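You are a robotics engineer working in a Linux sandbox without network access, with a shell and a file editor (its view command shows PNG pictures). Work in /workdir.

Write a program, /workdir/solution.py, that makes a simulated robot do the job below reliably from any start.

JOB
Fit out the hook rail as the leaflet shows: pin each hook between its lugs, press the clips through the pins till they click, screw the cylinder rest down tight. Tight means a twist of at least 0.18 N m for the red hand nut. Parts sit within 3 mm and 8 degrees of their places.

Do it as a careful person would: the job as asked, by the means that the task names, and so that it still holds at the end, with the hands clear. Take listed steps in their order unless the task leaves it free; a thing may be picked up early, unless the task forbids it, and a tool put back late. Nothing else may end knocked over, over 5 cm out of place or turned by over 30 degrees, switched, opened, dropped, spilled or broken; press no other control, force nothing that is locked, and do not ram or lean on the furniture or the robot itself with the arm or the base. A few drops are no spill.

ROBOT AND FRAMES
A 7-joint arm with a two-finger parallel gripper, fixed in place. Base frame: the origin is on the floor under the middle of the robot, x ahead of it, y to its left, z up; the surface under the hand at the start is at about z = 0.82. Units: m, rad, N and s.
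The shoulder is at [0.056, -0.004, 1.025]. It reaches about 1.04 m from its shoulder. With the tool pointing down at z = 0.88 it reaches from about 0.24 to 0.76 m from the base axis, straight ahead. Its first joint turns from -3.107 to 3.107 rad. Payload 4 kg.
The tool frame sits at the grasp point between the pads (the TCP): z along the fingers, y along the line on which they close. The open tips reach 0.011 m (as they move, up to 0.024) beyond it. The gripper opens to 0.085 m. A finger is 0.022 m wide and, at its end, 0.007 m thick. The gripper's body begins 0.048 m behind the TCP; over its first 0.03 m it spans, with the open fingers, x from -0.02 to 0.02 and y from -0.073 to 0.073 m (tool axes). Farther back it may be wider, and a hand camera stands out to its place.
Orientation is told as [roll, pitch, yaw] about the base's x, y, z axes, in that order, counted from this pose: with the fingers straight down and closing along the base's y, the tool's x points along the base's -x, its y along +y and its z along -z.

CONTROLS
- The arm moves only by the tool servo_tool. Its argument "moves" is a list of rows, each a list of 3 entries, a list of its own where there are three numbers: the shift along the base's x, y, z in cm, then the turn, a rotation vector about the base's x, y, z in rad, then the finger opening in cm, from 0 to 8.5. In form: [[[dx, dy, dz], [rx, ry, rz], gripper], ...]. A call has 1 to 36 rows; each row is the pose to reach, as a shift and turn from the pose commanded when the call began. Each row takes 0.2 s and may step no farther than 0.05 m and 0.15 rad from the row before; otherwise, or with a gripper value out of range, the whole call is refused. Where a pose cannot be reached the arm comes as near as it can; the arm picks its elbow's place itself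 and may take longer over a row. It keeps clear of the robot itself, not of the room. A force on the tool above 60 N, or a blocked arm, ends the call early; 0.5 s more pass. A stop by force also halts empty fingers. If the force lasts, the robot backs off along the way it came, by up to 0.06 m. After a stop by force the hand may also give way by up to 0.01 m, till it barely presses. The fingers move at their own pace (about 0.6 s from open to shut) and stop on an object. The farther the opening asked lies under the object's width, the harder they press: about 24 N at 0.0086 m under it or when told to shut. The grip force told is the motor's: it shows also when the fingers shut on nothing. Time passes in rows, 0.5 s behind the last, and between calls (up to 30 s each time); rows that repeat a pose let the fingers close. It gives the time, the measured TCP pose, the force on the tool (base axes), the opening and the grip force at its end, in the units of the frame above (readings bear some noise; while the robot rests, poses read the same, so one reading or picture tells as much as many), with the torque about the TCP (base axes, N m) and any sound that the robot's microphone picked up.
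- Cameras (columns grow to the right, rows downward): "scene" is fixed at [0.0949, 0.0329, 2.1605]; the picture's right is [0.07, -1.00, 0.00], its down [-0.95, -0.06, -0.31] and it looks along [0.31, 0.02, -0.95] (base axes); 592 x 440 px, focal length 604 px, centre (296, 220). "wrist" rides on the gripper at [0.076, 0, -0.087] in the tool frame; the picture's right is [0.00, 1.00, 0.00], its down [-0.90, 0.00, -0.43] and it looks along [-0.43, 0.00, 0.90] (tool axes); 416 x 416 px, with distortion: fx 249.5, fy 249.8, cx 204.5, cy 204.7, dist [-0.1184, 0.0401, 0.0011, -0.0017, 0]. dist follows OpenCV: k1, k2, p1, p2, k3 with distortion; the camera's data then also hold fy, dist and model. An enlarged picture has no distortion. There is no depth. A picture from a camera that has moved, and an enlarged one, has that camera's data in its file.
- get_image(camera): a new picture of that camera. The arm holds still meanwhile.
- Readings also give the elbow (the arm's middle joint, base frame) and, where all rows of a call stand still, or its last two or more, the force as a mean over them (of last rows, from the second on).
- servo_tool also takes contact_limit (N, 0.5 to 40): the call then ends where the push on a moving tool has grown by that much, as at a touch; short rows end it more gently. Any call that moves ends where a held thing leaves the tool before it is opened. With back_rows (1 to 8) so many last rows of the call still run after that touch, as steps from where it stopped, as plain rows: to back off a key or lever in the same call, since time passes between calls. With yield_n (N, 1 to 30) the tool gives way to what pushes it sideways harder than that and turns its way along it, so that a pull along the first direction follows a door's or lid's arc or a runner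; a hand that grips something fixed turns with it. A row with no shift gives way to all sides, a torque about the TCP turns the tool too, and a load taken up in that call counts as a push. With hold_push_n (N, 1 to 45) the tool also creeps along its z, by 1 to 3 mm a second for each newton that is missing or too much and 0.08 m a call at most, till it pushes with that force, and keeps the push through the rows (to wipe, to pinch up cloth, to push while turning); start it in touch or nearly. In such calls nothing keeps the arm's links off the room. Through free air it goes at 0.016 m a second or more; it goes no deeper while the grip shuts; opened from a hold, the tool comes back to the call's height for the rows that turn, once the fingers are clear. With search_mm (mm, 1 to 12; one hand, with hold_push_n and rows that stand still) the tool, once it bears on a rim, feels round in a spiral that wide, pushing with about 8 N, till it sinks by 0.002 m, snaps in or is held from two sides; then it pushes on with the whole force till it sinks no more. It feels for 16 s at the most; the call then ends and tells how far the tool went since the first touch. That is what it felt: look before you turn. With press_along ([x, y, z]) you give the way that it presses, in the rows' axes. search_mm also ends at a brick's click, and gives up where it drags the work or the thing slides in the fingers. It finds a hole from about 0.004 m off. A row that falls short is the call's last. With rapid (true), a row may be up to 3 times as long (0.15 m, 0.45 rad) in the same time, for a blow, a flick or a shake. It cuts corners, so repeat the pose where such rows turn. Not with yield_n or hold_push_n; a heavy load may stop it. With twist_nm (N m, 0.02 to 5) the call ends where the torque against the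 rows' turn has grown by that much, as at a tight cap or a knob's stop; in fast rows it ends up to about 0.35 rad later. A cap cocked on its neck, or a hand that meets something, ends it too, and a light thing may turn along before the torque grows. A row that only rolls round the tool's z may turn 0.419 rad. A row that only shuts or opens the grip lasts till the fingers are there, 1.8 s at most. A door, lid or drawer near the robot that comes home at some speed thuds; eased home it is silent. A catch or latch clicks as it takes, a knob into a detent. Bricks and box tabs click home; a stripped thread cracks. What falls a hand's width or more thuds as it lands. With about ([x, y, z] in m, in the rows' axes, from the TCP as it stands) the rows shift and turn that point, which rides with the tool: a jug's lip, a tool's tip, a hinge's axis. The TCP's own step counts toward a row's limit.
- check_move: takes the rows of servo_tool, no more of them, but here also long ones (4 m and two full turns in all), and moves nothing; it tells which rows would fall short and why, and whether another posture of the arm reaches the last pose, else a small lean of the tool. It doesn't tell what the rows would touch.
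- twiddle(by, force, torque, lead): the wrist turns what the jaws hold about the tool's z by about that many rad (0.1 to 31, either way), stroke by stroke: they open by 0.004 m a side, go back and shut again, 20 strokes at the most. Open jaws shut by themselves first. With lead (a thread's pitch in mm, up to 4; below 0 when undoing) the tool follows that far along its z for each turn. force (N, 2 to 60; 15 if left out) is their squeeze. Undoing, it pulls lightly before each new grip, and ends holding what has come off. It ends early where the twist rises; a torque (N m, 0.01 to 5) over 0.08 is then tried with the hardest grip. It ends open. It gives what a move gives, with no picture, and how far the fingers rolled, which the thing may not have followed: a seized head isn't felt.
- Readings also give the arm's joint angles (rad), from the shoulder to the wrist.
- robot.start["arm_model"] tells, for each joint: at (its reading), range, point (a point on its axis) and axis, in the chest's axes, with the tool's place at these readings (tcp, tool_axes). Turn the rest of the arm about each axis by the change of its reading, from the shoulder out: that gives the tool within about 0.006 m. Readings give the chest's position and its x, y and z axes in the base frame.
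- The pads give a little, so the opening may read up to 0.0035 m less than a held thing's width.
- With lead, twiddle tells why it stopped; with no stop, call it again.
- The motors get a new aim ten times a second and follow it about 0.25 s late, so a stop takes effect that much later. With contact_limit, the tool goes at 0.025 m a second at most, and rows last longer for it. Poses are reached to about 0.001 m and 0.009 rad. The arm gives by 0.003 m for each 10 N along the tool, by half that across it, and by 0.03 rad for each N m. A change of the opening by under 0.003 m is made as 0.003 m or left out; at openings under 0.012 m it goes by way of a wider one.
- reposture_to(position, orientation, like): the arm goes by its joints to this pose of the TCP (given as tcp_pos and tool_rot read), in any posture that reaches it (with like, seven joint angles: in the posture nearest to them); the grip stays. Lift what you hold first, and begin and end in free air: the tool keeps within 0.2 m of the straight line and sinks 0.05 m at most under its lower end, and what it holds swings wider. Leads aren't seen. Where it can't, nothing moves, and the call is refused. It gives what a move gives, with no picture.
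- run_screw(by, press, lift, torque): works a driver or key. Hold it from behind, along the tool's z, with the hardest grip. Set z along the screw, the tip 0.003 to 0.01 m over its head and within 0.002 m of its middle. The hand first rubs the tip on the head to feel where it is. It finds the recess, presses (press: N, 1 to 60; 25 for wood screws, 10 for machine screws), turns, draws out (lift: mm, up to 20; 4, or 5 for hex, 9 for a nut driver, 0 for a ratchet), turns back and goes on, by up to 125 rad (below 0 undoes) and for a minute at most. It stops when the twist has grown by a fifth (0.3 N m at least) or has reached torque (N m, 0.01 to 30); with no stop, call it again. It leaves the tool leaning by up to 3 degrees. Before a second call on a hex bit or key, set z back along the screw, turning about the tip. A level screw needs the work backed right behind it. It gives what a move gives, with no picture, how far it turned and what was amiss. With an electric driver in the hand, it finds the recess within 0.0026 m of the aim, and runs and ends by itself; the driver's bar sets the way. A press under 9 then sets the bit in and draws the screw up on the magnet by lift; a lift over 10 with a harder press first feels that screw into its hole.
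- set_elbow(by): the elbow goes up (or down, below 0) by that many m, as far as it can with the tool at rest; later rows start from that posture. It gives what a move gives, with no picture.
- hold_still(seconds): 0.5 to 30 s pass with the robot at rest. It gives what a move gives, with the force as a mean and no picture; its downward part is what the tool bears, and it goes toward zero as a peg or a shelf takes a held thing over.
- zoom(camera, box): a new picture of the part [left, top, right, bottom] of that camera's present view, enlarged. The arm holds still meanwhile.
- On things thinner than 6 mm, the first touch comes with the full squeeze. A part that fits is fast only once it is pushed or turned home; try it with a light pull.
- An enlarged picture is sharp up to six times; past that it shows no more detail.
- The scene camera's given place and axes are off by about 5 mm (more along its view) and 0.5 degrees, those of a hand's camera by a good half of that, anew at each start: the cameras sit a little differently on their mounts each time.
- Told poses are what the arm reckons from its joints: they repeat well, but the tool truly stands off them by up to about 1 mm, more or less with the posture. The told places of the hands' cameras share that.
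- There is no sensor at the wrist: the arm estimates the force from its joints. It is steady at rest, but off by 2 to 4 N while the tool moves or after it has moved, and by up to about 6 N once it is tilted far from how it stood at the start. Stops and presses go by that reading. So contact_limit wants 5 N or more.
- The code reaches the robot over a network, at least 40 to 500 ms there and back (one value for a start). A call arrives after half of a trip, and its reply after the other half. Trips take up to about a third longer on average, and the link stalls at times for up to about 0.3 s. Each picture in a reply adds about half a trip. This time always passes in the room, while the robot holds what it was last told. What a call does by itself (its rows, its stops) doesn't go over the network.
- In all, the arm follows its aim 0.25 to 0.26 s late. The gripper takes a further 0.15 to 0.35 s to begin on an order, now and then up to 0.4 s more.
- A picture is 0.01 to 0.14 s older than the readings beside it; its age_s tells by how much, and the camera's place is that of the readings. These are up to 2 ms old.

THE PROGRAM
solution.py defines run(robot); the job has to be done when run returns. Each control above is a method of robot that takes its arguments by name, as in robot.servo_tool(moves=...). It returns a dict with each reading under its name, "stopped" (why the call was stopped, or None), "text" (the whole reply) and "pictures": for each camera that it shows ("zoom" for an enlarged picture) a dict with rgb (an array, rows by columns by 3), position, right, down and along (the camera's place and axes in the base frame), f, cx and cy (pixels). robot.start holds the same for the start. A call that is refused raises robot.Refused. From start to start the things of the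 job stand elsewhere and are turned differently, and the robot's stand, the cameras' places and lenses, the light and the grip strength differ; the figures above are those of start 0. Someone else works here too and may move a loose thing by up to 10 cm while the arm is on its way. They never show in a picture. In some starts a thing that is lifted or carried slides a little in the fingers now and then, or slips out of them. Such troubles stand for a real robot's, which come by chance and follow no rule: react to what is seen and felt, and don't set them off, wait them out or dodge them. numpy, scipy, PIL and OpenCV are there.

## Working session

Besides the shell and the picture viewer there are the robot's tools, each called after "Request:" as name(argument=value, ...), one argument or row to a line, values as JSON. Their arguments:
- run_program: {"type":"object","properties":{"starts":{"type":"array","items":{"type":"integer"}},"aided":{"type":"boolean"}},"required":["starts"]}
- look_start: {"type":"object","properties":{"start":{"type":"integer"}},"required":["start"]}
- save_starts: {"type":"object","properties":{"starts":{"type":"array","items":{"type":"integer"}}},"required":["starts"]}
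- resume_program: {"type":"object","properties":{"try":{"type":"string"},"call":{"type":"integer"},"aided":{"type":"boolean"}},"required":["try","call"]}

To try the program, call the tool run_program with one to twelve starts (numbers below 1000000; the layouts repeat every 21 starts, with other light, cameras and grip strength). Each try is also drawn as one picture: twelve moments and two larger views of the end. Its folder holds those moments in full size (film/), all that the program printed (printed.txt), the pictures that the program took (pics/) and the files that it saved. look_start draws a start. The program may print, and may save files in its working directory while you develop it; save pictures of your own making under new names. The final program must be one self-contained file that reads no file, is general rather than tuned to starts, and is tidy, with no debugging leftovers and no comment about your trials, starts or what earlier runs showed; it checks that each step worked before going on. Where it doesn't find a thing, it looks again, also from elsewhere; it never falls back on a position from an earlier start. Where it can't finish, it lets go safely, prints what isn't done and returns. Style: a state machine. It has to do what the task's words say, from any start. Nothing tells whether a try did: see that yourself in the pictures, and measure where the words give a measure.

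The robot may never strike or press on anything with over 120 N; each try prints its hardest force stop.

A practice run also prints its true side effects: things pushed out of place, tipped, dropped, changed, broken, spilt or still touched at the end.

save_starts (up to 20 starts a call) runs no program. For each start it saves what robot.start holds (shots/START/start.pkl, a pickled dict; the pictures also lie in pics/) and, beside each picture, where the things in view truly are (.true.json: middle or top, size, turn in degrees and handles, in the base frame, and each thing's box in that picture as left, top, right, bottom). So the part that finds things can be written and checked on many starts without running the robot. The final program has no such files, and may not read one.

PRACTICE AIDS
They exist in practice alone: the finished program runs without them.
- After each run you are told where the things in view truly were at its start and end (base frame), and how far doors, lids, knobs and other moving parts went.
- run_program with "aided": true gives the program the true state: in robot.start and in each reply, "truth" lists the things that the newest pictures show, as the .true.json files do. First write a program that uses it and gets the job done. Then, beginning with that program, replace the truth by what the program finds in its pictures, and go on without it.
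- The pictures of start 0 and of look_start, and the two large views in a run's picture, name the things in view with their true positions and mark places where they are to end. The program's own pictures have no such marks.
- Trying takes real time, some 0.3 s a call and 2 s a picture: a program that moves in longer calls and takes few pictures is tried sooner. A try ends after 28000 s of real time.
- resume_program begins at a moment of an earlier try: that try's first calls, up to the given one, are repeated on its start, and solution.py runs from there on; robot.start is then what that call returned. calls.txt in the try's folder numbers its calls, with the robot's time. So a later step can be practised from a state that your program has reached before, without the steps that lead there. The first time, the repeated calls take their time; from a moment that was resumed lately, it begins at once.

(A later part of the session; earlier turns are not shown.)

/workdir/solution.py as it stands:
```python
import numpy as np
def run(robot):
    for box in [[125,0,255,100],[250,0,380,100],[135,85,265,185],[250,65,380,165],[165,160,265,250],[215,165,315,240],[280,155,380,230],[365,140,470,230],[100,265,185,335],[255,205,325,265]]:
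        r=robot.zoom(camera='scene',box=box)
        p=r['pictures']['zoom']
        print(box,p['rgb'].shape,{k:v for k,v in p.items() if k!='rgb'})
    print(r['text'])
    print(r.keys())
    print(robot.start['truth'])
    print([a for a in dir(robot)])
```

Request:
run_program(
  starts=[5],
  aided=true,
)

```text
start 5: the program ran to its end; ended at 3 s after 10 calls; force stops 0; side effects: none; picture: runs/003_start5/film.png
truly, at the start (base frame, m): cylinder hook middle [0.105, 0.562, 0.873], turned -55.0 degrees; clevis pin middle [0.543, 0.274, 0.845], turned 64.0 degrees; hose hook middle [0.069, 0.617, 0.865], turned -55.0 degrees; clevis pin middle [0.592, 0.25, 0.845], turned 64.0 degrees; cylinder rest middle [0.344, 0.429, 0.828], turned 65.0 degrees; hitch clip middle [0.636, 0.214, 0.852], turned -26.0 degrees; hitch clip middle [0.66, 0.265, 0.852], turned -26.0 degrees; red hand nut middle [0.541, 0.386, 0.83], turned 142.0 degrees; hook block middle [0.094, 0.594, 0.829], turned -55.0 degrees
truly, at the end (base frame, m): cylinder hook middle [0.105, 0.562, 0.873], turned -55.0 degrees; clevis pin middle [0.543, 0.274, 0.845], turned 64.0 degrees; hose hook middle [0.069, 0.617, 0.865], turned -55.0 degrees; clevis pin middle [0.592, 0.25, 0.845], turned 64.0 degrees; cylinder rest middle [0.344, 0.429, 0.828], turned 65.0 degrees; hitch clip middle [0.636, 0.214, 0.852], turned -26.0 degrees; hitch clip middle [0.66, 0.265, 0.852], turned -26.0 degrees; red hand nut middle [0.541, 0.386, 0.83], turned 142.0 degrees; hook block middle [0.094, 0.594, 0.829], turned -55.0 degrees
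1395, -0.9647]), 'f': 2536.5, 'cx': -298.0, 'cy': 391.1, 'age_s': 0.087}
[100, 265, 185, 335] (440, 592, 3) {'position': array([0.1553, 0.2808, 1.8526]), 'right': array([ 0.5299, -0.848 ,  0.    ]), 'down': array([-0.8181, -0.5112, -0.2632]), 'along': array([ 0.2232,  0.1395, -0.9647]), 'f': 3261.2, 'cx': 1260.9, 'cy': -282.9, 'age_s': 0.09}
[255, 205, 325, 265] (440, 592, 3) {'position': array([0.1553, 0.2808, 1.8526]), 'right': array([ 0.5299, -0.848 ,  0.    ]), 'down': array([-0.8181, -0.5112, -0.2632]), 'along': array([ 0.2232,  0.1395, -0.9647]), 'f': 3804.7, 'cx': 340.0, 'cy': 110.0, 'age_s': 0.094}
7.33 times; it has an f, cx and cy of its own
dict_keys(['stopped', 'text', '7.33 times; it has an f, cx and cy of its own', 'truth', 'pictures'])
[{'name': 'cylinder hook', 'centre': [0.105, 0.562, 0.873], 'size': [0.012, 0.044, 0.091], 'yaw': -55.0, 'tilt': 0, 'foot_top_z': [0.828, 0.919]}, {'name': 'clevis pin', 'centre': [0.543, 0.274, 0.845], 'size': [0.053, 0.022, 0.017], 'yaw': 64.0, 'tilt': 2, 'foot_top_z': [0.836, 0.854]}, {'name': 'hose hook', 'centre': [0.069, 0.617, 0.865], 'size': [0.012, 0.041, 0.075], 'yaw': -55.0, 'tilt': 0, 'foot_top_z': [0.828, 0.903]}, {'name': 'clevis pin', 'centre': [0.592, 0.25, 0.845], 'size': [0.053, 0.022, 0.017], 'yaw': 64.0, 'tilt': 2, 'foot_top_z': [0.836, 0.854]}, {'name': 'cylinder rest', 'centre': [0.344, 0.429, 0.828], 'size': [0.121, 0.063, 0.016], 'yaw': 65.0, 'tilt': 0, 'foot_top_z': [0.82, 0.836]}, {'name': 'hitch clip', 'centre': [0.636, 0.214, 0.852], 'size': [0.002, 0.021, 0.048], 'yaw': -26.0, 'tilt': 2, 'foot_top_z': [0.827, 0.876]}, {'name': 'hitch clip', 'centre': [0.66, 0.265, 0.852], 'size': [0.002, 0.021, 0.048], 'yaw': -26.0, 'tilt': 2, 'foot_top_z': [0.827, 0.876]}, {'name': 'red hand nut', 'centre': [0.541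, 0.386, 0.83], 'size': [0.03, 0.026, 0.02], 'yaw': 142.0, 'tilt': 0, 'foot_top_z': [0.82, 0.84]}, {'name': 'hook block', 'centre': [0.094, 0.594, 0.829], 'size': [0.13, 0.064, 0.018], 'yaw': -55.0, 'tilt': 0, 'foot_top_z': [0.82, 0.838]}]
['Refused', '__class__', '__delattr__', '__dict__', '__dir__', '__doc__', '__eq__', '__firstlineno__', '__format__', '__ge__', '__getattr__', '__getattribute__', '__getstate__', '__gt__', '__hash__', '__init__', '__init_subclass__', '__le__', '__lt__', '__module__', '__ne__', '__new__', '__reduce__', '__reduce_ex__', '__repr__', '__setattr__', '__sizeof__', '__static_attributes__', '__str__', '__subclasshook__', '__weakref__', '_answer', '_n', 'start']
```

```bash
cd /workdir; ls runs/003_start5 runs/003_start5/pics; cat > tmp/tile.py <<'E'
import sys, cv2, numpy as np
out=sys.argv[1]; nc=int(sys.argv[2]); sc=float(sys.argv[3]); fs=sys.argv[4:]
ims=[cv2.imread(f) for f in fs]
ims=[cv2.resize(i,None,fx=sc,fy=sc,interpolation=cv2.INTER_CUBIC if sc>1 else cv2.INTER_AREA) for i in ims]
H=max(i.shape[0] for i in ims);W=max(i.shape[1] for i in ims)
M=np.zeros((H*((len(ims)+nc-1)//nc),W*nc,3),np.uint8)
for k,i in enumerate(ims):
    cv2.putText(i,fs[k].split('/')[-1][:-4],(3,12),0,0.4,(0,255,0),1)
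    M[H*(k//nc):H*(k//nc)+i.shape[0],W*(k%nc):W*(k%nc)+i.shape[1]]=i
cv2.imwrite(out,M)
E
python3 tmp/tile.py tmp/a.png 2 1.3 runs/003_start5/pics/00[1-4]*.png;  python3 tmp/tile.py tmp/b.png 3 1 runs/003_start5/pics/00[5-9]*.png runs/003_start5/pics/010*.png
```

```text
runs/003_start5:
calls.txt
film
film.png
pics
printed.txt
solution.py

runs/003_start5/pics:
000_scene.json
000_scene.png
000_wrist.json
000_wrist.png
001_zoom.json
001_zoom.png
002_zoom.json
002_zoom.png
003_zoom.json
003_zoom.png
004_zoom.json
004_zoom.png
005_zoom.json
005_zoom.png
006_zoom.json
006_zoom.png
007_zoom.json
007_zoom.png
008_zoom.json
008_zoom.png
009_zoom.json
009_zoom.png
010_zoom.json
010_zoom.png
```

View /workdir/tmp/a.png

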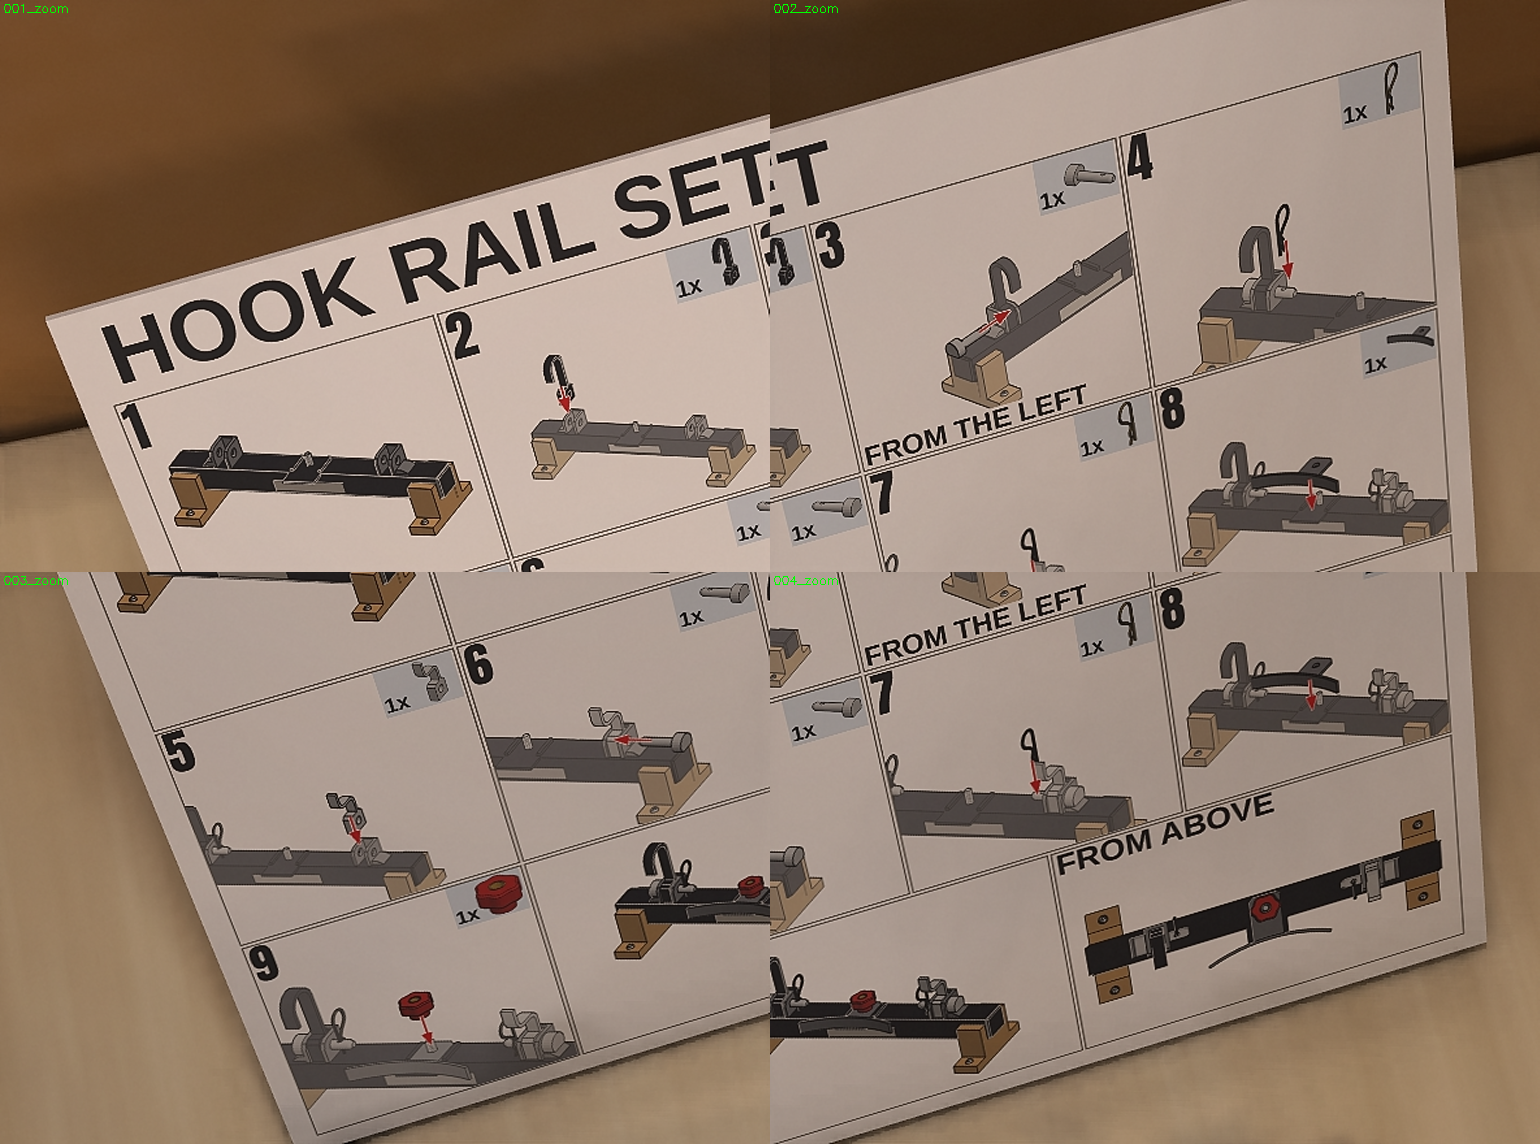

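View /workdir/tmp/b.png

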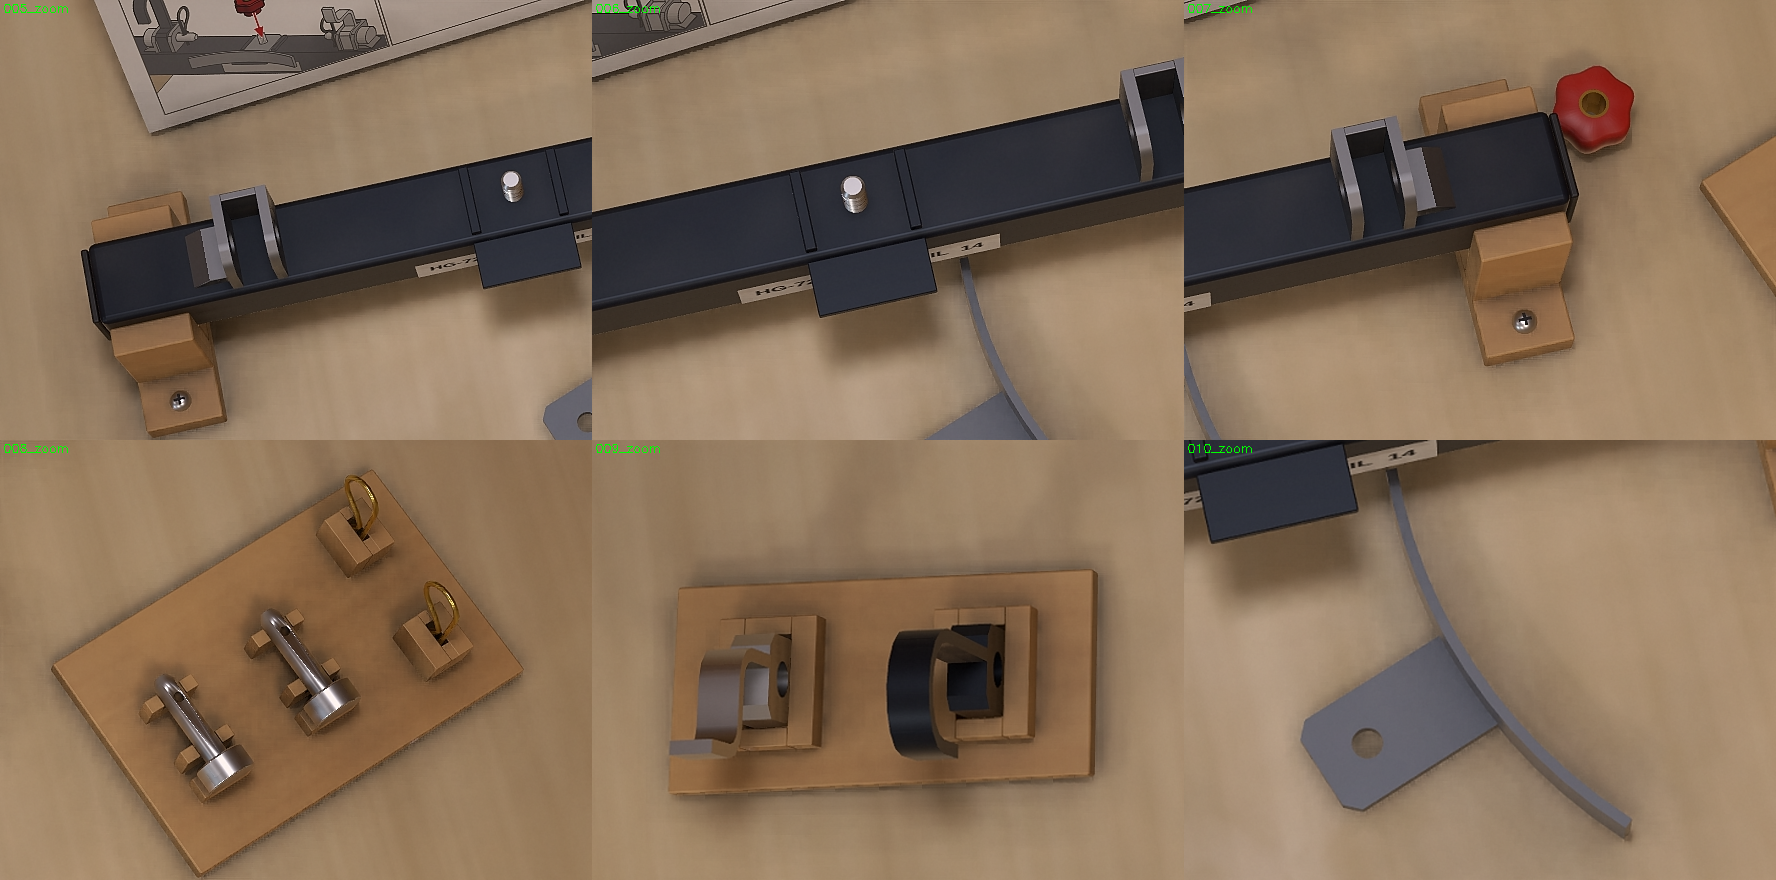

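View /workdir/runs/003_start5/film.png

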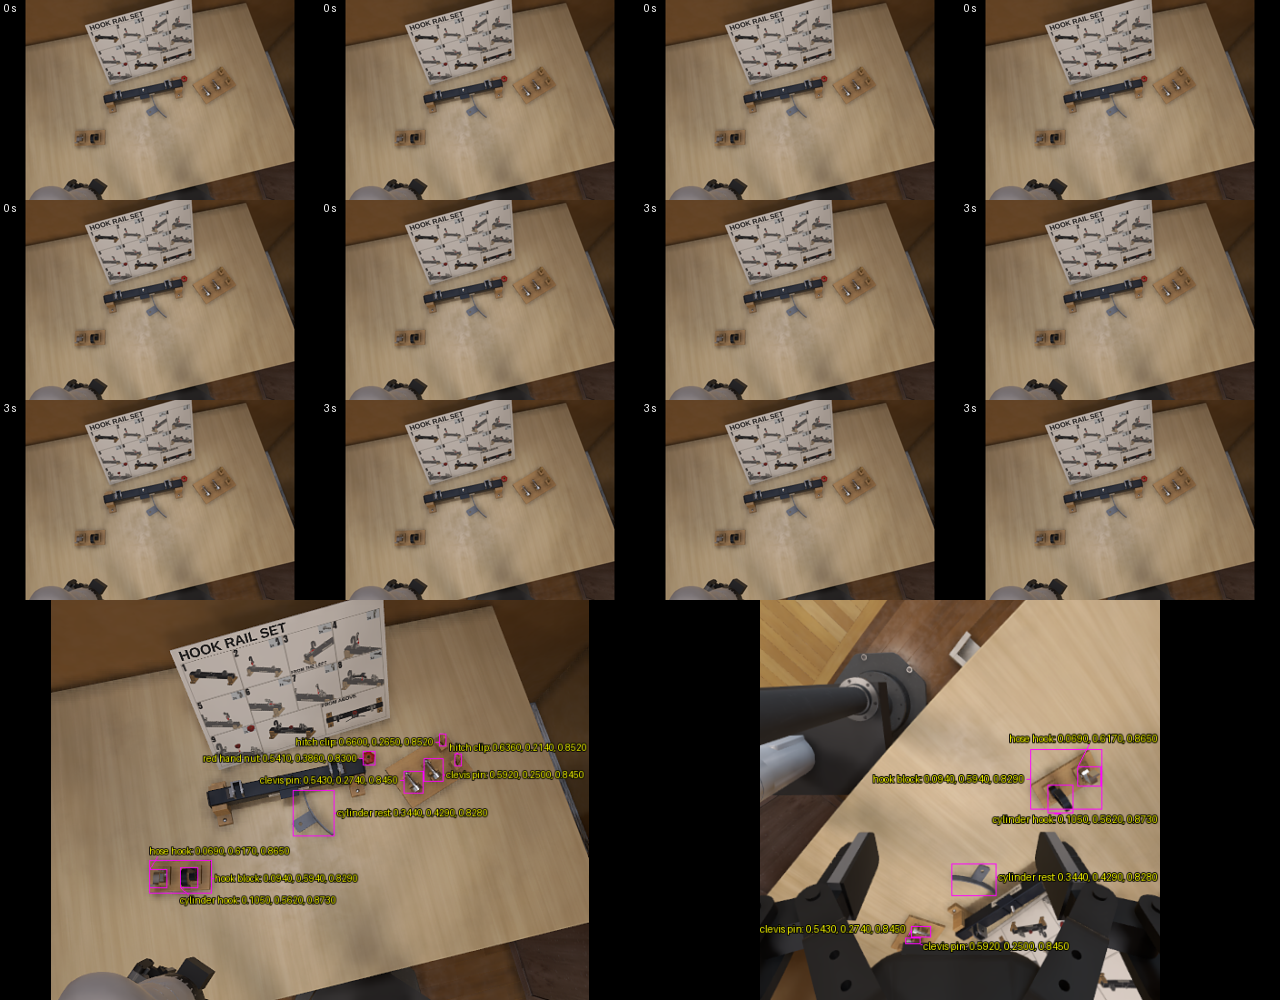

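```bash
cd /workdir; cat runs/003_start5/calls.txt | head -5; ls runs/003_start5/film; head -c 600 runs/003_start5/printed.txt; grep -h -o '"name": "[a-z ]*"' shots/*/pics/*.true.json | sort | uniq -c; grep -l -v xxx shots/*/pics/*.true.json | head -1; python3 - <<'E'
import json,glob
ks=set()
for f in glob.glob('/workdir/shots/*/pics/*.true.json'):
    d=json.load(open(f)); ks|=set(d)
    for t in d['things']: ks|=set(t)
print(ks)
E
pip list 2>/dev/null | head -40; which gcc g++ cc
```

```text
1 0.1 s zoom
2 0.4 s zoom
3 0.7 s zoom
4 0.9 s zoom
5 1.2 s zoom
00_0s.png
01_0s.png
02_0s.png
03_0s.png
04_0s.png
05_0s.png
06_3s.png
07_3s.png
08_3s.png
09_3s.png
10_3s.png
11_3s.png
[125, 0, 255, 100] (440, 592, 3) {'position': array([0.1553, 0.2808, 1.8526]), 'right': array([ 0.5299, -0.848 ,  0.    ]), 'down': array([-0.8181, -0.5112, -0.2632]), 'along': array([ 0.2232,  0.1395, -0.9647]), 'f': 2282.8, 'cx': 762.4, 'cy': 968.0, 'age_s': 0.1}
[250, 0, 380, 100] (440, 592, 3) {'position': array([0.1553, 0.2808, 1.8526]), 'right': array([ 0.5299, -0.848 ,  0.    ]), 'down': array([-0.8181, -0.5112, -0.2632]), 'along': array([ 0.2232,  0.1395, -0.9647]), 'f': 2282.8, 'cx': 212.4, 'cy': 968.0, 'age_s': 0.104}
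[135, 85, 265, 185] (440, 592, 3) {'position': array([0.1553, 0.28     80 "name": "clevis pin"
     40 "name": "cylinder hook"
     40 "name": "cylinder rest"
     68 "name": "hitch clip"
     16 "name": "hook block"
     40 "name": "hose hook"
      6 "name": "leaflet"
     18 "name": "pin block"
     40 "name": "red hand nut"
shots/0/pics/000_scene.true.json
{'name', 'tilt', 'foot_top_z', 'yaw', 'centre', 'size', 'box', 'things', 'time_s'}which: no gcc in (/usr/local/sbin:/usr/local/bin:/usr/sbin:/usr/bin:/sbin:/bin)
which: no g++ in (/usr/local/sbin:/usr/local/bin:/usr/sbin:/usr/bin:/sbin:/bin)
which: no cc in (/usr/local/sbin:/usr/local/bin:/usr/sbin:/usr/bin:/sbin:/bin)
```

```bash
cd /workdir; mkdir -p dev; cat > dev/lib0.py <<'E'
import numpy as np, cv2, pickle
from scipy.spatial.transform import Rotation as Rot
R0=np.diag([-1.,1.,-1.])
CAM_P=np.array([0.076,0,-0.087]); 
CAM_R=np.array([[0,1,0],[-0.9026,0,-0.4304],[-0.4304,0,0.9026]]).T
def Rz(a): return Rot.from_rotvec([0,0,a]).as_matrix()
def Ry(a): return Rot.from_rotvec([0,a,0]).as_matrix()
def Rx(a): return Rot.from_rotvec([a,0,0]).as_matrix()
def toolR(rpy): return Rot.from_euler('xyz',rpy).as_matrix()@R0
def rpy(R): return Rot.from_matrix(R@R0).as_euler('xyz')
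class Arm:
    def __init__(s,robot):
        s.r=robot; s.last=robot.start; s.p=np.array(robot.start['tcp_pos']); s.R=toolR(robot.start['tool_rot']); s.g=8.5
    def rows(s,p,R,g=None,step=0.045,rstep=0.14):
        d=np.asarray(p)-s.p; w=Rot.from_matrix(R@s.R.T).as_rotvec()
        n=int(max(1,np.ceil(np.linalg.norm(d)/step),np.ceil(np.linalg.norm(w)/rstep)))
        g=s.g if g is None else g
        return [[(d*100*k/n).tolist(),(w*k/n).tolist(),g] for k in range(1,n+1)]
    def go(s,p,R,g=None,**kw):
        rows=s.rows(p,R,g,kw.pop('step',0.045),kw.pop('rstep',0.14))
        r=s.r.servo_tool(moves=rows,**kw); s.last=r
        if g is not None: s.g=g
        pm=np.array(r['tcp_pos']); Rm=toolR(r['tool_rot'])
        e=np.linalg.norm(pm-p); ea=Rot.from_matrix(R@Rm.T).magnitude()
        if r['stopped'] or e>0.004 or ea>0.03: print('go:',r['text']); s.p=pm; s.R=Rm
        else: s.p=np.array(p,float); s.R=R
        return r
    def repost(s,p,R,**kw):
        r=s.r.reposture_to(position=list(map(float,p)),orientation=rpy(R).tolist(),**kw); s.last=r
        s.p=np.array(p,float); s.R=R
        return r
    def zoom_at(s,P,half):
        Rm=toolR(s.last['tool_rot']); c=np.array(s.last['tcp_pos'])+Rm@CAM_P
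        q=(Rm@CAM_R).T@(np.asarray(P)-c); u=q[:2]/q[2]*249.5+204.6; h=max(half/q[2]*249.5,34.7)
        return s.r.zoom(camera='wrist',box=[float(u[0]-h),float(u[1]-h),float(u[0]+h),float(u[1]+h)])
def view_pose(P,az,el,d,up=0.0):
    """camera looks at P, heading az, looking down by el; target sits `up` rad over the optical axis"""
    R=Rz(az)@Ry(el+up-np.radians(64.5))@R0
    ray=np.array([np.cos(el)*np.cos(az),np.cos(el)*np.sin(az),-np.sin(el)])
    return np.asarray(P)-d*ray-R@CAM_P,R
E
cat > dev/e1.py <<'E'
def run(robot):
    a=Arm(robot)
    r=a.go([0.50,0.09,1.10],R0); print(r['text']); print(list(r.keys()), list(r['pictures']))
    r=robot.get_image(camera='wrist'); print(r['text']); print(list(r.keys()))
    r=robot.zoom(camera='wrist',box=[100,100,308,308]); print(r['text'],{k:v for k,v in r['pictures']['zoom'].items() if k!='rgb'},r['pictures']['zoom']['rgb'].shape)
    r=robot.zoom(camera='wrist',box=[0,0,416,416]); print(r['text'],{k:v for k,v in r['pictures']['zoom'].items() if k!='rgb'},r['pictures']['zoom']['rgb'].shape)
    r=robot.zoom(camera='wrist',box=[10,10,80,50]); print(r['text'],{k:v for k,v in r['pictures']['zoom'].items() if k!='rgb'},r['pictures']['zoom']['rgb'].shape)
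    print(robot.check_move(moves=[[[0,0,0],[0,0,1.5],8.5],[[0,0,0],[0,0,3.0],8.5]]))
    print(robot.check_move(moves=[[[0,0,0],[0,0,-1.5],8.5],[[0,0,0],[0,0,-3.0],8.5]]))
    print(robot.check_move(moves=[[[50,0,0],[0,0,0],8.5]]))
    print(robot.hold_still(seconds=0.5))
    import os,time; print(os.getcwd(), os.listdir('.'))
E
cat dev/lib0.py dev/e1.py > solution.py
```

```text
(no output)
```

Request:
run_program(
  starts=[0],
)

```text
start 0: the program ran to its end; ended at 7 s after 9 calls; force stops 0; side effects: none; picture: runs/004_start0/film.png
truly, at the start (base frame, m): cylinder hook middle [0.533, 0.349, 0.873], turned -122.0 degrees; clevis pin middle [0.609, -0.145, 0.845], turned 5.0 degrees; hose hook middle [0.569, 0.404, 0.865], turned -122.0 degrees; clevis pin middle [0.614, -0.2, 0.845], turned 5.0 degrees; cylinder rest middle [0.454, 0.074, 0.828], turned 58.0 degrees; hitch clip middle [0.605, -0.256, 0.852], turned -85.0 degrees; hitch clip middle [0.661, -0.251, 0.852], turned -85.0 degrees; red hand nut middle [0.466, -0.159, 0.83], turned -23.0 degrees; pin block middle [0.618, -0.199, 0.832], turned -85.0 degrees; leaflet middle [0.816, -0.02, 0.953], turned -84.0 degrees
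truly, at the end (base frame, m): cylinder hook middle [0.533, 0.349, 0.873], turned -122.0 degrees; clevis pin middle [0.609, -0.145, 0.845], turned 5.0 degrees; hose hook middle [0.569, 0.404, 0.865], turned -122.0 degrees; clevis pin middle [0.614, -0.2, 0.845], turned 5.0 degrees; cylinder rest middle [0.454, 0.074, 0.828], turned 58.0 degrees; hitch clip middle [0.605, -0.256, 0.852], turned -85.0 degrees; hitch clip middle [0.661, -0.251, 0.852], turned -85.0 degrees; red hand nut middle [0.466, -0.159, 0.83], turned -23.0 degrees; leaflet middle [0.816, -0.02, 0.953], turned -84.0 degrees; hook block middle [0.558, 0.372, 0.829], turned -122.0 degrees; pin block middle [0.618, -0.199, 0.832], turned -85.0 degrees
 array([0.9026, 0.    , 0.4306]), 'along': array([ 0.4306, -0.0011, -0.9026]), 'f': 478.9, 'cx': 208.2, 'cy': 209.8, 'age_s': 0.041} (416, 416, 3)
0.91 times; it has an f, cx and cy of its own {'position': array([0.4246, 0.0889, 1.1861]), 'right': array([ 6.e-04,  1.e+00, -1.e-03]), 'down': array([ 9.026e-01, -1.000e-04,  4.304e-01]), 'along': array([ 0.4304, -0.0011, -0.9026]), 'f': 227.4, 'cx': 203.1, 'cy': 205.6, 'age_s': 0.05} (416, 416, 3)
5.23 times; it has an f, cx and cy of its own {'position': array([0.4246, 0.0888, 1.1861]), 'right': array([ 6.e-04,  1.e+00, -1.e-03]), 'down': array([ 9.026e-01, -1.000e-04,  4.304e-01]), 'along': array([ 0.4304, -0.0011, -0.9026]), 'f': 1306.1, 'cx': 1110.8, 'cy': 1198.9, 'age_s': 0.049} (416, 416, 3)
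{'stopped': None, 'text': 'would fall short: row 1, 2 (row 1: joint 6, 7 at its end (1 is at the shoulder); short by 0.002 m and 0.489 rad; another posture of the arm reaches the last pose)', 'would fall short': 'row 1, 2 (row 1: joint 6, 7 at its end (1 is at the shoulder); short by 0.002 m and 0.489 rad; another posture of the arm reaches the last pose)', 'pictures': {}}
{'stopped': None, 'text': 'every row is in reach', 'every row is in reach': '', 'pictures': {}}
{'stopped': None, 'text': 'would fall short: row 1 (row 1: joint 6 at its end (1 is at the shoulder); short by 0.322 m and 0.0 rad; no clear posture reaches the last pose from here)', 'would fall short': 'row 1 (row 1: joint 6 at its end (1 is at the shoulder); short by 0.322 m and 0.0 rad; no clear posture reaches the last pose from here)', 'pictures': {}}
{'stopped': None, 'text': 't: 6.9\ntcp_pos: [0.5, 0.089, 1.1002]\ntool_rot: [0.0, 0.0, 0.0]\nforce: [0.7, -0.9, 0.2]\nmean force: [0.72, -0.88, 0.2]\ntorque: [0.08, 0.18, 0.05]\nopening: 0.0852\nfinger_force: 0.0\njoint angles: [-0.428, 0.531, -1.119, 1.264, 0.473, 1.621, 2.536]\nelbow: [0.245, -0.094, 1.391]\nchest position: [-0.0, 0.0, 1.025]\nchest axes: [[1.0, 0.0, 0.0], [0.0, 1.0, 0.0], [0.0, 0.0, 1.0]]', 't': 6.9, 'tcp_pos': [0.5, 0.089, 1.1002], 'tool_rot': [0.0, 0.0, 0.0], 'force': [0.7, -0.9, 0.2], 'mean force': [0.72, -0.88, 0.2], 'torque': [0.08, 0.18, 0.05], 'opening': 0.0852, 'finger_force': 0.0, 'joint angles': [-0.428, 0.531, -1.119, 1.264, 0.473, 1.621, 2.536], 'elbow': [0.245, -0.094, 1.391], 'chest position': [-0.0, 0.0, 1.025], 'chest axes': [[1.0, 0.0, 0.0], [0.0, 1.0, 0.0], [0.0, 0.0, 1.0]], 'pictures': {}}
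/workdir/runs/004_start0 ['.link', 'solution.py', 'printed.txt', 'pics']
```

```bash
cd /workdir; head -22 runs/004_start0/printed.txt | cut -c1-400; ls runs/004_start0/pics; python3 tmp/tile.py tmp/a.png 3 1.2 runs/004_start0/pics/00[1-3]*.png; python3 -c "
import pickle
d=pickle.load(open('shots/0/start.pkl','rb')); print(d['arm_model'])
d=pickle.load(open('shots/4/start.pkl','rb')); print(d['arm_model'])
for s in range(20): print(s,pickle.load(open(f'shots/{s}/start.pkl','rb'))['joint angles'])"
```

```text
t: 1.9
tcp_pos: [0.5, 0.089, 1.1001]
tool_rot: [0.0, 0.0, 0.0]
force: [0.7, -1.0, 0.3]
torque: [0.1, 0.18, 0.05]
opening: 0.0852
finger_force: 0.1
joint angles: [-0.428, 0.531, -1.119, 1.264, 0.473, 1.621, 2.536]
elbow: [0.245, -0.094, 1.391]
joints allow a turn about the tool's z of: [6.109, -0.873]
chest position: [-0.0, 0.0, 1.025]
chest axes: [[1.0, 0.0, 0.0], [0.0, 1.0, 0.0], [0.0, 0.0, 1.0]]
['stopped', 'text', 't', 'tcp_pos', 'tool_rot', 'force', 'torque', 'opening', 'finger_force', 'joint angles', 'elbow', "joints allow a turn about the tool's z of", 'chest position', 'chest axes', 'pictures'] []
taken
['stopped', 'text', 'taken', 'pictures']
1.92 times; it has an f, cx and cy of its own {'position': array([0.4246, 0.0889, 1.1862]), 'right': array([ 6.0e-04,  1.0e+00, -1.1e-03]), 'down': array([0.9026, 0.    , 0.4306]), 'along': array([ 0.4306, -0.0011, -0.9026]), 'f': 478.9, 'cx': 208.2, 'cy': 209.8, 'age_s': 0.041} (416, 416, 3)
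0.91 times; it has an f, cx and cy of its own {'position': array([0.4246, 0.0889, 1.1861]), 'right': array([ 6.e-04,  1.e+00, -1.e-03]), 'down': array([ 9.026e-01, -1.000e-04,  4.304e-01]), 'along': array([ 0.4304, -0.0011, -0.9026]), 'f': 227.4, 'cx': 203.1, 'cy': 205.6, 'age_s': 0.05} (416, 416, 3)
5.23 times; it has an f, cx and cy of its own {'position': array([0.4246, 0.0888, 1.1861]), 'right': array([ 6.e-04,  1.e+00, -1.e-03]), 'down': array([ 9.026e-01, -1.000e-04,  4.304e-01]), 'along': array([ 0.4304, -0.0011, -0.9026]), 'f': 1306.1, 'cx': 1110.8, 'cy': 1198.9, 'age_s': 0.049} (416, 416, 3)
{'stopped': None, 'text': 'would fall short: row 1, 2 (row 1: joint 6, 7 at its end (1 is at the shoulder); short by 0.002 m and 0.489 rad; another posture of the arm reaches the last pose)', 'would fall short': 'row 1, 2 (row 1: joint 6, 7 at its end (1 is at the shoulder); short by 0.002 m and 0.489 rad; another posture of the arm reaches the last pose)', 'pictures': {}}
{'stopped': None, 'text': 'every row is in reach', 'every row is in reach': '', 'pictures': {}}
{'stopped': None, 'text': 'would fall short: row 1 (row 1: joint 6 at its end (1 is at the shoulder); short by 0.322 m and 0.0 rad; no clear posture reaches the last pose from here)', 'would fall short': 'row 1 (row 1: joint 6 at its end (1 is at the shoulder); short by 0.322 m and 0.0 rad; no clear posture reaches the last pose from here)', 'pictures': {}}
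{'stopped': None, 'text': 't: 6.9\ntcp_pos: [0.5, 0.089, 1.1002]\ntool_rot: [0.0, 0.0, 0.0]\nforce: [0.7, -0.9, 0.2]\nmean force: [0.72, -0.88, 0.2]\ntorque: [0.08, 0.18, 0.05]\nopening: 0.0852\nfinger_force: 0.0\njoint angles: [-0.428, 0.531, -1.119, 1.264, 0.473, 1.621, 2.536]\nelbow: [0.245, -0.094, 1.391]\nchest position: [-0.0, 0.0, 1.025]\nchest axes: [[1.0, 0.0, 0.0], [0.0, 1.0, 0.0], [0.0,
000_scene.json
000_scene.png
000_wrist.json
000_wrist.png
002_wrist.json
002_wrist.png
003_zoom.json
003_zoom.png
004_zoom.json
004_zoom.png
005_zoom.json
005_zoom.png
{'at': [-0.71244, 0.41853, -1.20969, 1.37654, 0.3906, 1.60605, 2.68938], 'range': [[-3.05433, 3.05433], [-2.19911, 2.19911], [-3.05433, 3.05433], [0.03491, 2.53073], [-3.05433, 3.05433], [-2.04204, 2.04204], [-3.05433, 3.05433]], 'point': [[0.06, 0.0, -0.1284], [0.0565, -0.0041, 0.0], [0.117, -0.0648, 0.1922], [0.1791, -0.1154, 0.3869], [0.3638, -0.0192, 0.3967], [0.459, 0.0272, 0.4004], [0.459, 0.0273, 0.233]], 'axis': [[0.0, 0.0, 1.0], [0.6537, 0.7568, 0.0], [-0.3076, 0.2657, -0.9137], [-0.4159, 0.8261, 0.3803], [-0.8991, -0.4363, -0.0354], [-0.4366, 0.8997, -0.0002], [-0.0002, 0.0002, 1.0]], 'slides': [False, False, False, False, False, False, False], 'tcp': [0.459, 0.0273, 0.0909], 'tool_axes': [[-1.0, 0.0004, -0.0002], [0.0004, 1.0, -0.0002], [0.0002, -0.0002, -1.0]]}
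{'at': [0.09338, 0.50126, -0.662, 1.11684, 0.30142, 1.61426, 2.46144], 'range': [[-3.05433, 3.05433], [-2.19911, 2.19911], [-3.05433, 3.05433], [0.03491, 2.53073], [-3.05433, 3.05433], [-2.04204, 2.04204], [-3.05433, 3.05433]], 'point': [[0.06, 0.0, -0.1284], [0.0605, -0.0054, 0.0], [0.1617, -0.0023, 0.1845], [0.2585, 0.0118, 0.3709], [0.4166, 0.1473, 0.3819], [0.4989, 0.2139, 0.3866], [0.4989, 0.214, 0.2191]], 'axis': [[0.0, 0.0, 1.0], [-0.0932, 0.9956, 0.0], [-0.4785, -0.0448, -0.877], [-0.6102, 0.7351, 0.2954], [-0.7773, -0.6276, -0.0439], [-0.6281, 0.7781, -0.0012], [-0.0011, 0.0007, 1.0]], 'slides': [False, False, False, False, False, False, False], 'tcp': [0.4991, 0.2139, 0.0771], 'tool_axes': [[-1.0, 0.0009, -0.0011], [0.0009, 1.0, -0.0007], [0.0011, -0.0007, -1.0]]}
0 [-0.712, 0.419, -1.21, 1.377, 0.391, 1.606, 2.69]
1 [1.457, 0.122, 0.065, 1.286, -0.007, 1.735, 1.745]
2 [0.623, 0.237, -0.058, 1.237, 0.014, 1.667, 2.464]
3 [-0.265, 0.009, 0.108, 1.52, -0.002, 1.613, -2.768]
4 [0.093, 0.501, -0.661, 1.117, 0.302, 1.614, 2.461]
5 [1.737, 0.166, 0.005, 1.272, -0.002, 1.703, 1.408]
6 [1.398, 0.117, -0.031, 1.417, 0.003, 1.607, 1.714]
7 [1.758, 0.159, 0.049, 1.321, -0.007, 1.66, 1.429]
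8 [-0.675, 0.431, -1.232, 1.389, 0.405, 1.597, 2.628]
9 [0.562, 0.241, -0.075, 1.171, 0.017, 1.73, 2.51]
10 [0.003, 0.026, 0.52, 1.33, -0.014, 1.789, -2.628]
11 [1.239, 0.093, 0.019, 1.375, -0.002, 1.674, 1.92]
12 [1.323, 0.106, 0.073, 1.272, -0.009, 1.765, 1.89]
13 [2.054, -0.421, 1.26, 1.513, 0.412, 1.747, 2.396]
14 [1.56, 0.192, -0.314, 1.243, 0.059, 1.714, 1.283]
15 [-0.836, 0.166, 0.017, 1.463, -0.003, 1.513, -2.286]
16 [0.93, 0.045, 0.129, 1.396, -0.007, 1.7, 2.339]
17 [0.862, 0.052, -0.024, 1.576, 0.002, 1.511, 2.255]
18 [1.595, 0.346, -0.281, 1.354, 0.094, 1.454, 1.271]
19 [0.714, 0.236, -0.003, 1.304, 0.0, 1.599, 2.426]
```

View /workdir/tmp/a.png

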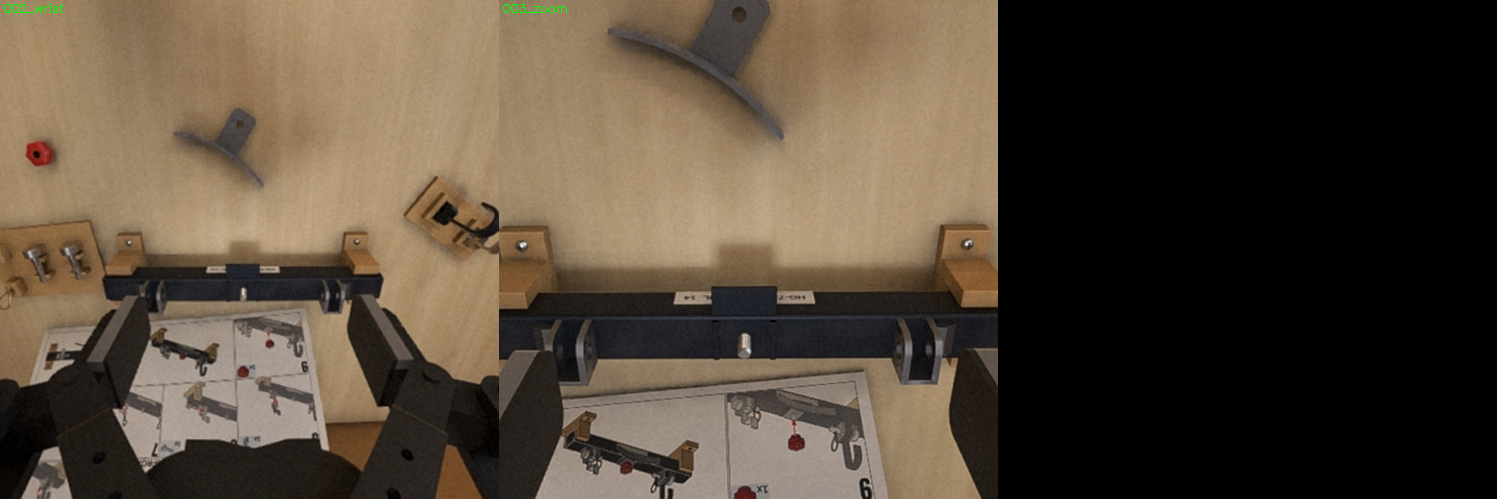

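```bash
cd /workdir; cat >> dev/lib0.py <<'E'
class Kin:
    def __init__(s,start):
        m=start['arm_model']; s.q0=np.array(m['at']); s.lim=np.array(m['range']); s.ax=np.array(m['axis']); s.ax/=np.linalg.norm(s.ax,axis=1)[:,None]
        c=np.array(start['chest position']); s.pt=np.array(m['point'])+c; s.tcp=np.array(m['tcp'])+c; s.Rt=toolR(start['tool_rot'])
    def fk(s,q):
        R=np.eye(3); t=np.zeros(3); A=[];P=[]
        for i in range(7):
            A.append(R@s.ax[i]); P.append(R@s.pt[i]+t)
            Ri=Rot.from_rotvec(s.ax[i]*(q[i]-s.q0[i])).as_matrix()
            t=t+R@(s.pt[i]-Ri@s.pt[i]); R=R@Ri
        p=R@s.tcp+t; A=np.array(A); P=np.array(P)
        return p,R@s.Rt,np.vstack([np.cross(A,p-P).T,A.T]),P
    def ik(s,p,R,q,margin=0.1):
        q=np.array(q,float); lo=s.lim[:,0]+margin; hi=s.lim[:,1]-margin
        for it in range(80):
            q=np.clip(q,lo,hi)
            pc,Rc,J,_=s.fk(q); e=np.r_[p-pc,Rot.from_matrix(R@Rc.T).as_rotvec()]
            if np.abs(e).max()<1e-3: return q
            w=np.ones(7)
            for _ in range(3):
                Jw=J*w; dq=w*(Jw.T@np.linalg.solve(Jw@Jw.T+1e-4*np.eye(6),e))
                bad=((q>=hi)&(dq>0))|((q<=lo)&(dq<0))
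                if not bad.any(): break
                w[bad]=0
            q=q+dq*min(1,0.3/(np.abs(dq).max()+1e-9))
        return None
    def best(s,p,R):
        out=[]
        b=np.arctan2(p[1],p[0]-0.06)
        for q7 in (-2.8,-1,1,2.8):
            for q3 in (0,-0.6,0.6):
                q=s.ik(p,R,[b+q3*0.7,0.6,q3,1.3,0,1.2,q7],0.2)
                if q is not None: out.append((abs(q[2])+0.3*abs(q[4])-3*s.fk(q)[3][3,2],q))
        return min(out,key=lambda t:t[0])[1] if out else None
E
cat > dev/e2.py <<'E'
def run(robot):
    a=Arm(robot); K=Kin(robot.start); D=np.radians; data=[]
    def visit(name,P,az,el,d,halves):
        p,R=view_pose(P,D(az),D(el),d,up=0.1)
        up=p.copy(); up[2]=max(1.08,p[2])
        q=K.best(up,R)
        if q is None or K.ik(p,R,q) is None: print('no ik',name,az,el); return
        cur=a.p.copy(); cur[2]=max(cur[2],1.08); a.go(cur,a.R)
        try: a.repost(up,R,like=q.tolist())
        except robot.Refused as e: print('refused',name,az,el,e); return
        a.go(p,R)
        for Q,h in halves:
            z=a.zoom_at(P if Q is None else Q,h)
            data.append(dict(name=name,az=az,el=el,pic=z['pictures']['zoom'],tcp=a.last['tcp_pos'],rot=a.last['tool_rot'],q=a.last['joint angles']))
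        print(name,az,el,a.last['t'],np.round(q,2),a.last['joint angles'])
    for az,el in [(0,90),(90,90),(180,90),(0,55),(0,20),(-70,35),(-90,25),(70,35),(90,30),(180,65)]:
        visit('lugL',np.array([0.640,0.208,0.878]),az,el,0.2,[(None,0.03),(None,0.07)])
    for az,el in [(0,90),(180,90),(0,55),(0,20),(-60,35),(60,35)]:
        visit('stud',np.array([0.640,0.086,0.872]),az,el,0.2,[(None,0.035)])
    for az,el in [(0,90),(180,90),(0,55),(0,20),(-90,35),(70,35)]:
        visit('lugR',np.array([0.640,-0.036,0.878]),az,el,0.2,[(None,0.03),(None,0.07)])
    for az,el in [(5,90),(185,90),(5,50),(5,20),(95,40),(-85,30),(50,25)]:
        visit('pin',np.array([0.609,-0.145,0.843]),az,el,0.2,[(None,0.035),(None,0.11)])
    for az,el in [(5,90),(5,45),(5,15),(95,50),(95,20),(50,25)]:
        visit('clip',np.array([0.605,-0.256,0.857]),az,el,0.2,[(None,0.028)])
    for az,el in [(58,90),(238,90),(58,45),(58,15),(-32,45),(-32,15),(148,60),(15,30)]:
        visit('hook',np.array([0.533,0.349,0.873]),az,el,0.24,[(None,0.055),(np.array([0.569,0.404,0.865]),0.05),(np.array([0.551,0.376,0.85]),0.1)])
    for az,el in [(58,90),(238,90),(58,45),(-32,50),(-32,25),(148,70)]:
        visit('rest',np.array([0.454,0.074,0.828]),az,el,0.22,[(None,0.07)])
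    for az,el in [(0,90),(180,90),(0,50),(-60,20)]:
        visit('nut',np.array([0.466,-0.159,0.83]),az,el,0.2,[(None,0.025)])
    pickle.dump(data,open('data.pkl','wb'))
E
cat dev/lib0.py dev/e2.py > solution.py
```

```text
(no output)
```

Request:
run_program(
  starts=[0],
  aided=true,
)

```text
start 0: the program ran to its end; ended at 486 s after 186 calls; force stops 0; side effects: none; picture: runs/005_start0/film.png
truly, at the start (base frame, m): cylinder hook middle [0.533, 0.349, 0.873], turned -122.0 degrees; clevis pin middle [0.609, -0.145, 0.845], turned 5.0 degrees; hose hook middle [0.569, 0.404, 0.865], turned -122.0 degrees; clevis pin middle [0.614, -0.2, 0.845], turned 5.0 degrees; cylinder rest middle [0.454, 0.074, 0.828], turned 58.0 degrees; hitch clip middle [0.605, -0.256, 0.852], turned -85.0 degrees; hitch clip middle [0.661, -0.251, 0.852], turned -85.0 degrees; red hand nut middle [0.466, -0.159, 0.83], turned -23.0 degrees; pin block middle [0.618, -0.199, 0.832], turned -85.0 degrees; leaflet middle [0.816, -0.02, 0.953], turned -84.0 degrees
truly, at the end (base frame, m): cylinder hook middle [0.533, 0.349, 0.873], turned -122.0 degrees; clevis pin middle [0.609, -0.145, 0.845], turned 5.0 degrees; hose hook middle [0.569, 0.404, 0.865], turned -122.0 degrees; clevis pin middle [0.614, -0.2, 0.845], turned 5.0 degrees; cylinder rest middle [0.454, 0.074, 0.828], turned 58.0 degrees; hitch clip middle [0.605, -0.256, 0.852], turned -85.0 degrees; hitch clip middle [0.661, -0.251, 0.852], turned -85.0 degrees; red hand nut middle [0.466, -0.159, 0.83], turned -23.0 degrees; pin block middle [0.618, -0.199, 0.832], turned -85.0 degrees; leaflet middle [0.816, -0.02, 0.953], turned -84.0 degrees
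314, 0.536, 0.012, 1.566, -0.086, 0.901, -2.681]
pin 5 20 229.4 [-0.43  0.09  0.13  1.88 -0.64  0.7  -2.11] [-0.613, 0.436, -0.091, 2.201, -1.749, 0.346, -0.853]
no ik pin 95 40
pin -85 30 246.3 [ 0.12  0.56 -0.01  1.11  0.51  1.5   1.49] [0.126, 0.7, 0.002, 1.45, 0.576, 1.086, 1.232]
pin 50 25 260.7 [-0.71  0.51 -0.01  1.24 -0.59  1.42 -1.47] [-0.717, 0.691, -0.023, 1.552, -0.696, 1.026, -1.157]
no ik clip 5 90
clip 5 45 271.3 [-0.63  0.47 -0.11  1.17 -0.1   1.31 -2.5 ] [-0.609, 0.567, -0.072, 1.496, -0.138, 0.892, -2.426]
clip 5 15 279.8 [-0.81  0.22  0.03  1.78 -0.86  0.83 -1.7 ] [-0.981, 0.543, -0.19, 2.047, -1.471, 0.497, -0.885]
no ik clip 95 50
no ik clip 95 20
clip 50 25 288.7 [-0.86  0.71 -0.02  0.88 -0.57  1.63 -1.44] [-0.853, 0.824, 0.0, 1.22, -0.621, 1.265, -1.175]
no ik hook 58 90
hook 238 90 299.9 [ 0.47  0.29 -0.01  1.54 -0.36  0.86  0.71] [0.422, 0.368, -0.07, 1.716, -0.429, 0.62, 0.826]
hook 58 45 315.1 [ 0.47  0.34 -0.07  1.36 -0.09  1.23 -2.63] [0.473, 0.412, -0.052, 1.6, -0.12, 0.918, -2.583]
hook 58 15 324.7 [ 0.27  0.06  0.05  1.98 -0.86  0.71 -1.79] [0.176, 0.354, -0.063, 2.251, -1.669, 0.489, -0.826]
hook -32 45 342.4 [ 0.85  0.6  -0.09  0.95  0.29  1.57  1.67] [0.817, 0.639, -0.127, 1.213, 0.325, 1.285, 1.569]
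hook -32 15 350.0 [ 1.21  0.64 -0.01  1.13  0.75  1.58  1.29] [1.222, 0.787, 0.005, 1.372, 0.782, 1.288, 1.016]
hook 148 60 364.3 [ 0.59  0.77  0.05  0.59 -0.02  1.76 -1.11] [0.593, 0.761, 0.047, 0.897, -0.01, 1.478, -1.115]
hook 15 30 380.0 [0.97 0.16 0.11 1.7  0.34 0.89 2.37] [0.979, 0.305, 0.12, 1.958, 0.51, 0.518, 2.128]
no ik rest 58 90
rest 238 90 389.8 [-0.33  0.03 -0.07  1.87 -0.57  1.14  1.49] [-0.108, 0.236, 0.187, 2.182, -0.871, 0.777, 1.951]
rest 58 45 405.1 [-0.28  0.05 -0.15  1.73 -0.22  1.27 -1.95] [-0.25, 0.239, -0.147, 2.091, -0.274, 0.73, -1.822]
rest -32 50 422.4 [0.48 0.06 0.1  1.7  0.12 1.29 2.17] [0.475, 0.23, 0.103, 2.058, 0.147, 0.77, 2.11]
rest -32 25 429.7 [ 0.9  -0.05  0.02  1.97  0.63  1.21  1.48] [0.798, 0.312, -0.101, 2.34, 1.052, 0.73, 0.792]
rest 148 70 442.0 [ 0.23  0.15 -0.04  1.61  0.16  1.26 -0.86] [0.243, 0.29, -0.019, 1.93, 0.206, 0.799, -0.956]
no ik nut 0 90
nut 180 90 452.3 [-0.61 -0.05  0.01  1.95 -0.42  0.83  0.84] [-0.887, 0.239, -0.311, 2.288, -0.946, 0.284, 1.477]
nut 0 50 467.6 [-0.5   0.11 -0.04  1.64 -0.07  1.25 -2.66] [-0.506, 0.3, -0.051, 2.011, -0.079, 0.693, -2.62]
nut -60 20 484.9 [ 0.31 -0.02  0.05  1.99  0.75  1.1   1.5 ] [0.309, 0.403, 0.065, 2.361, 1.34, 0.642, 0.623]
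```

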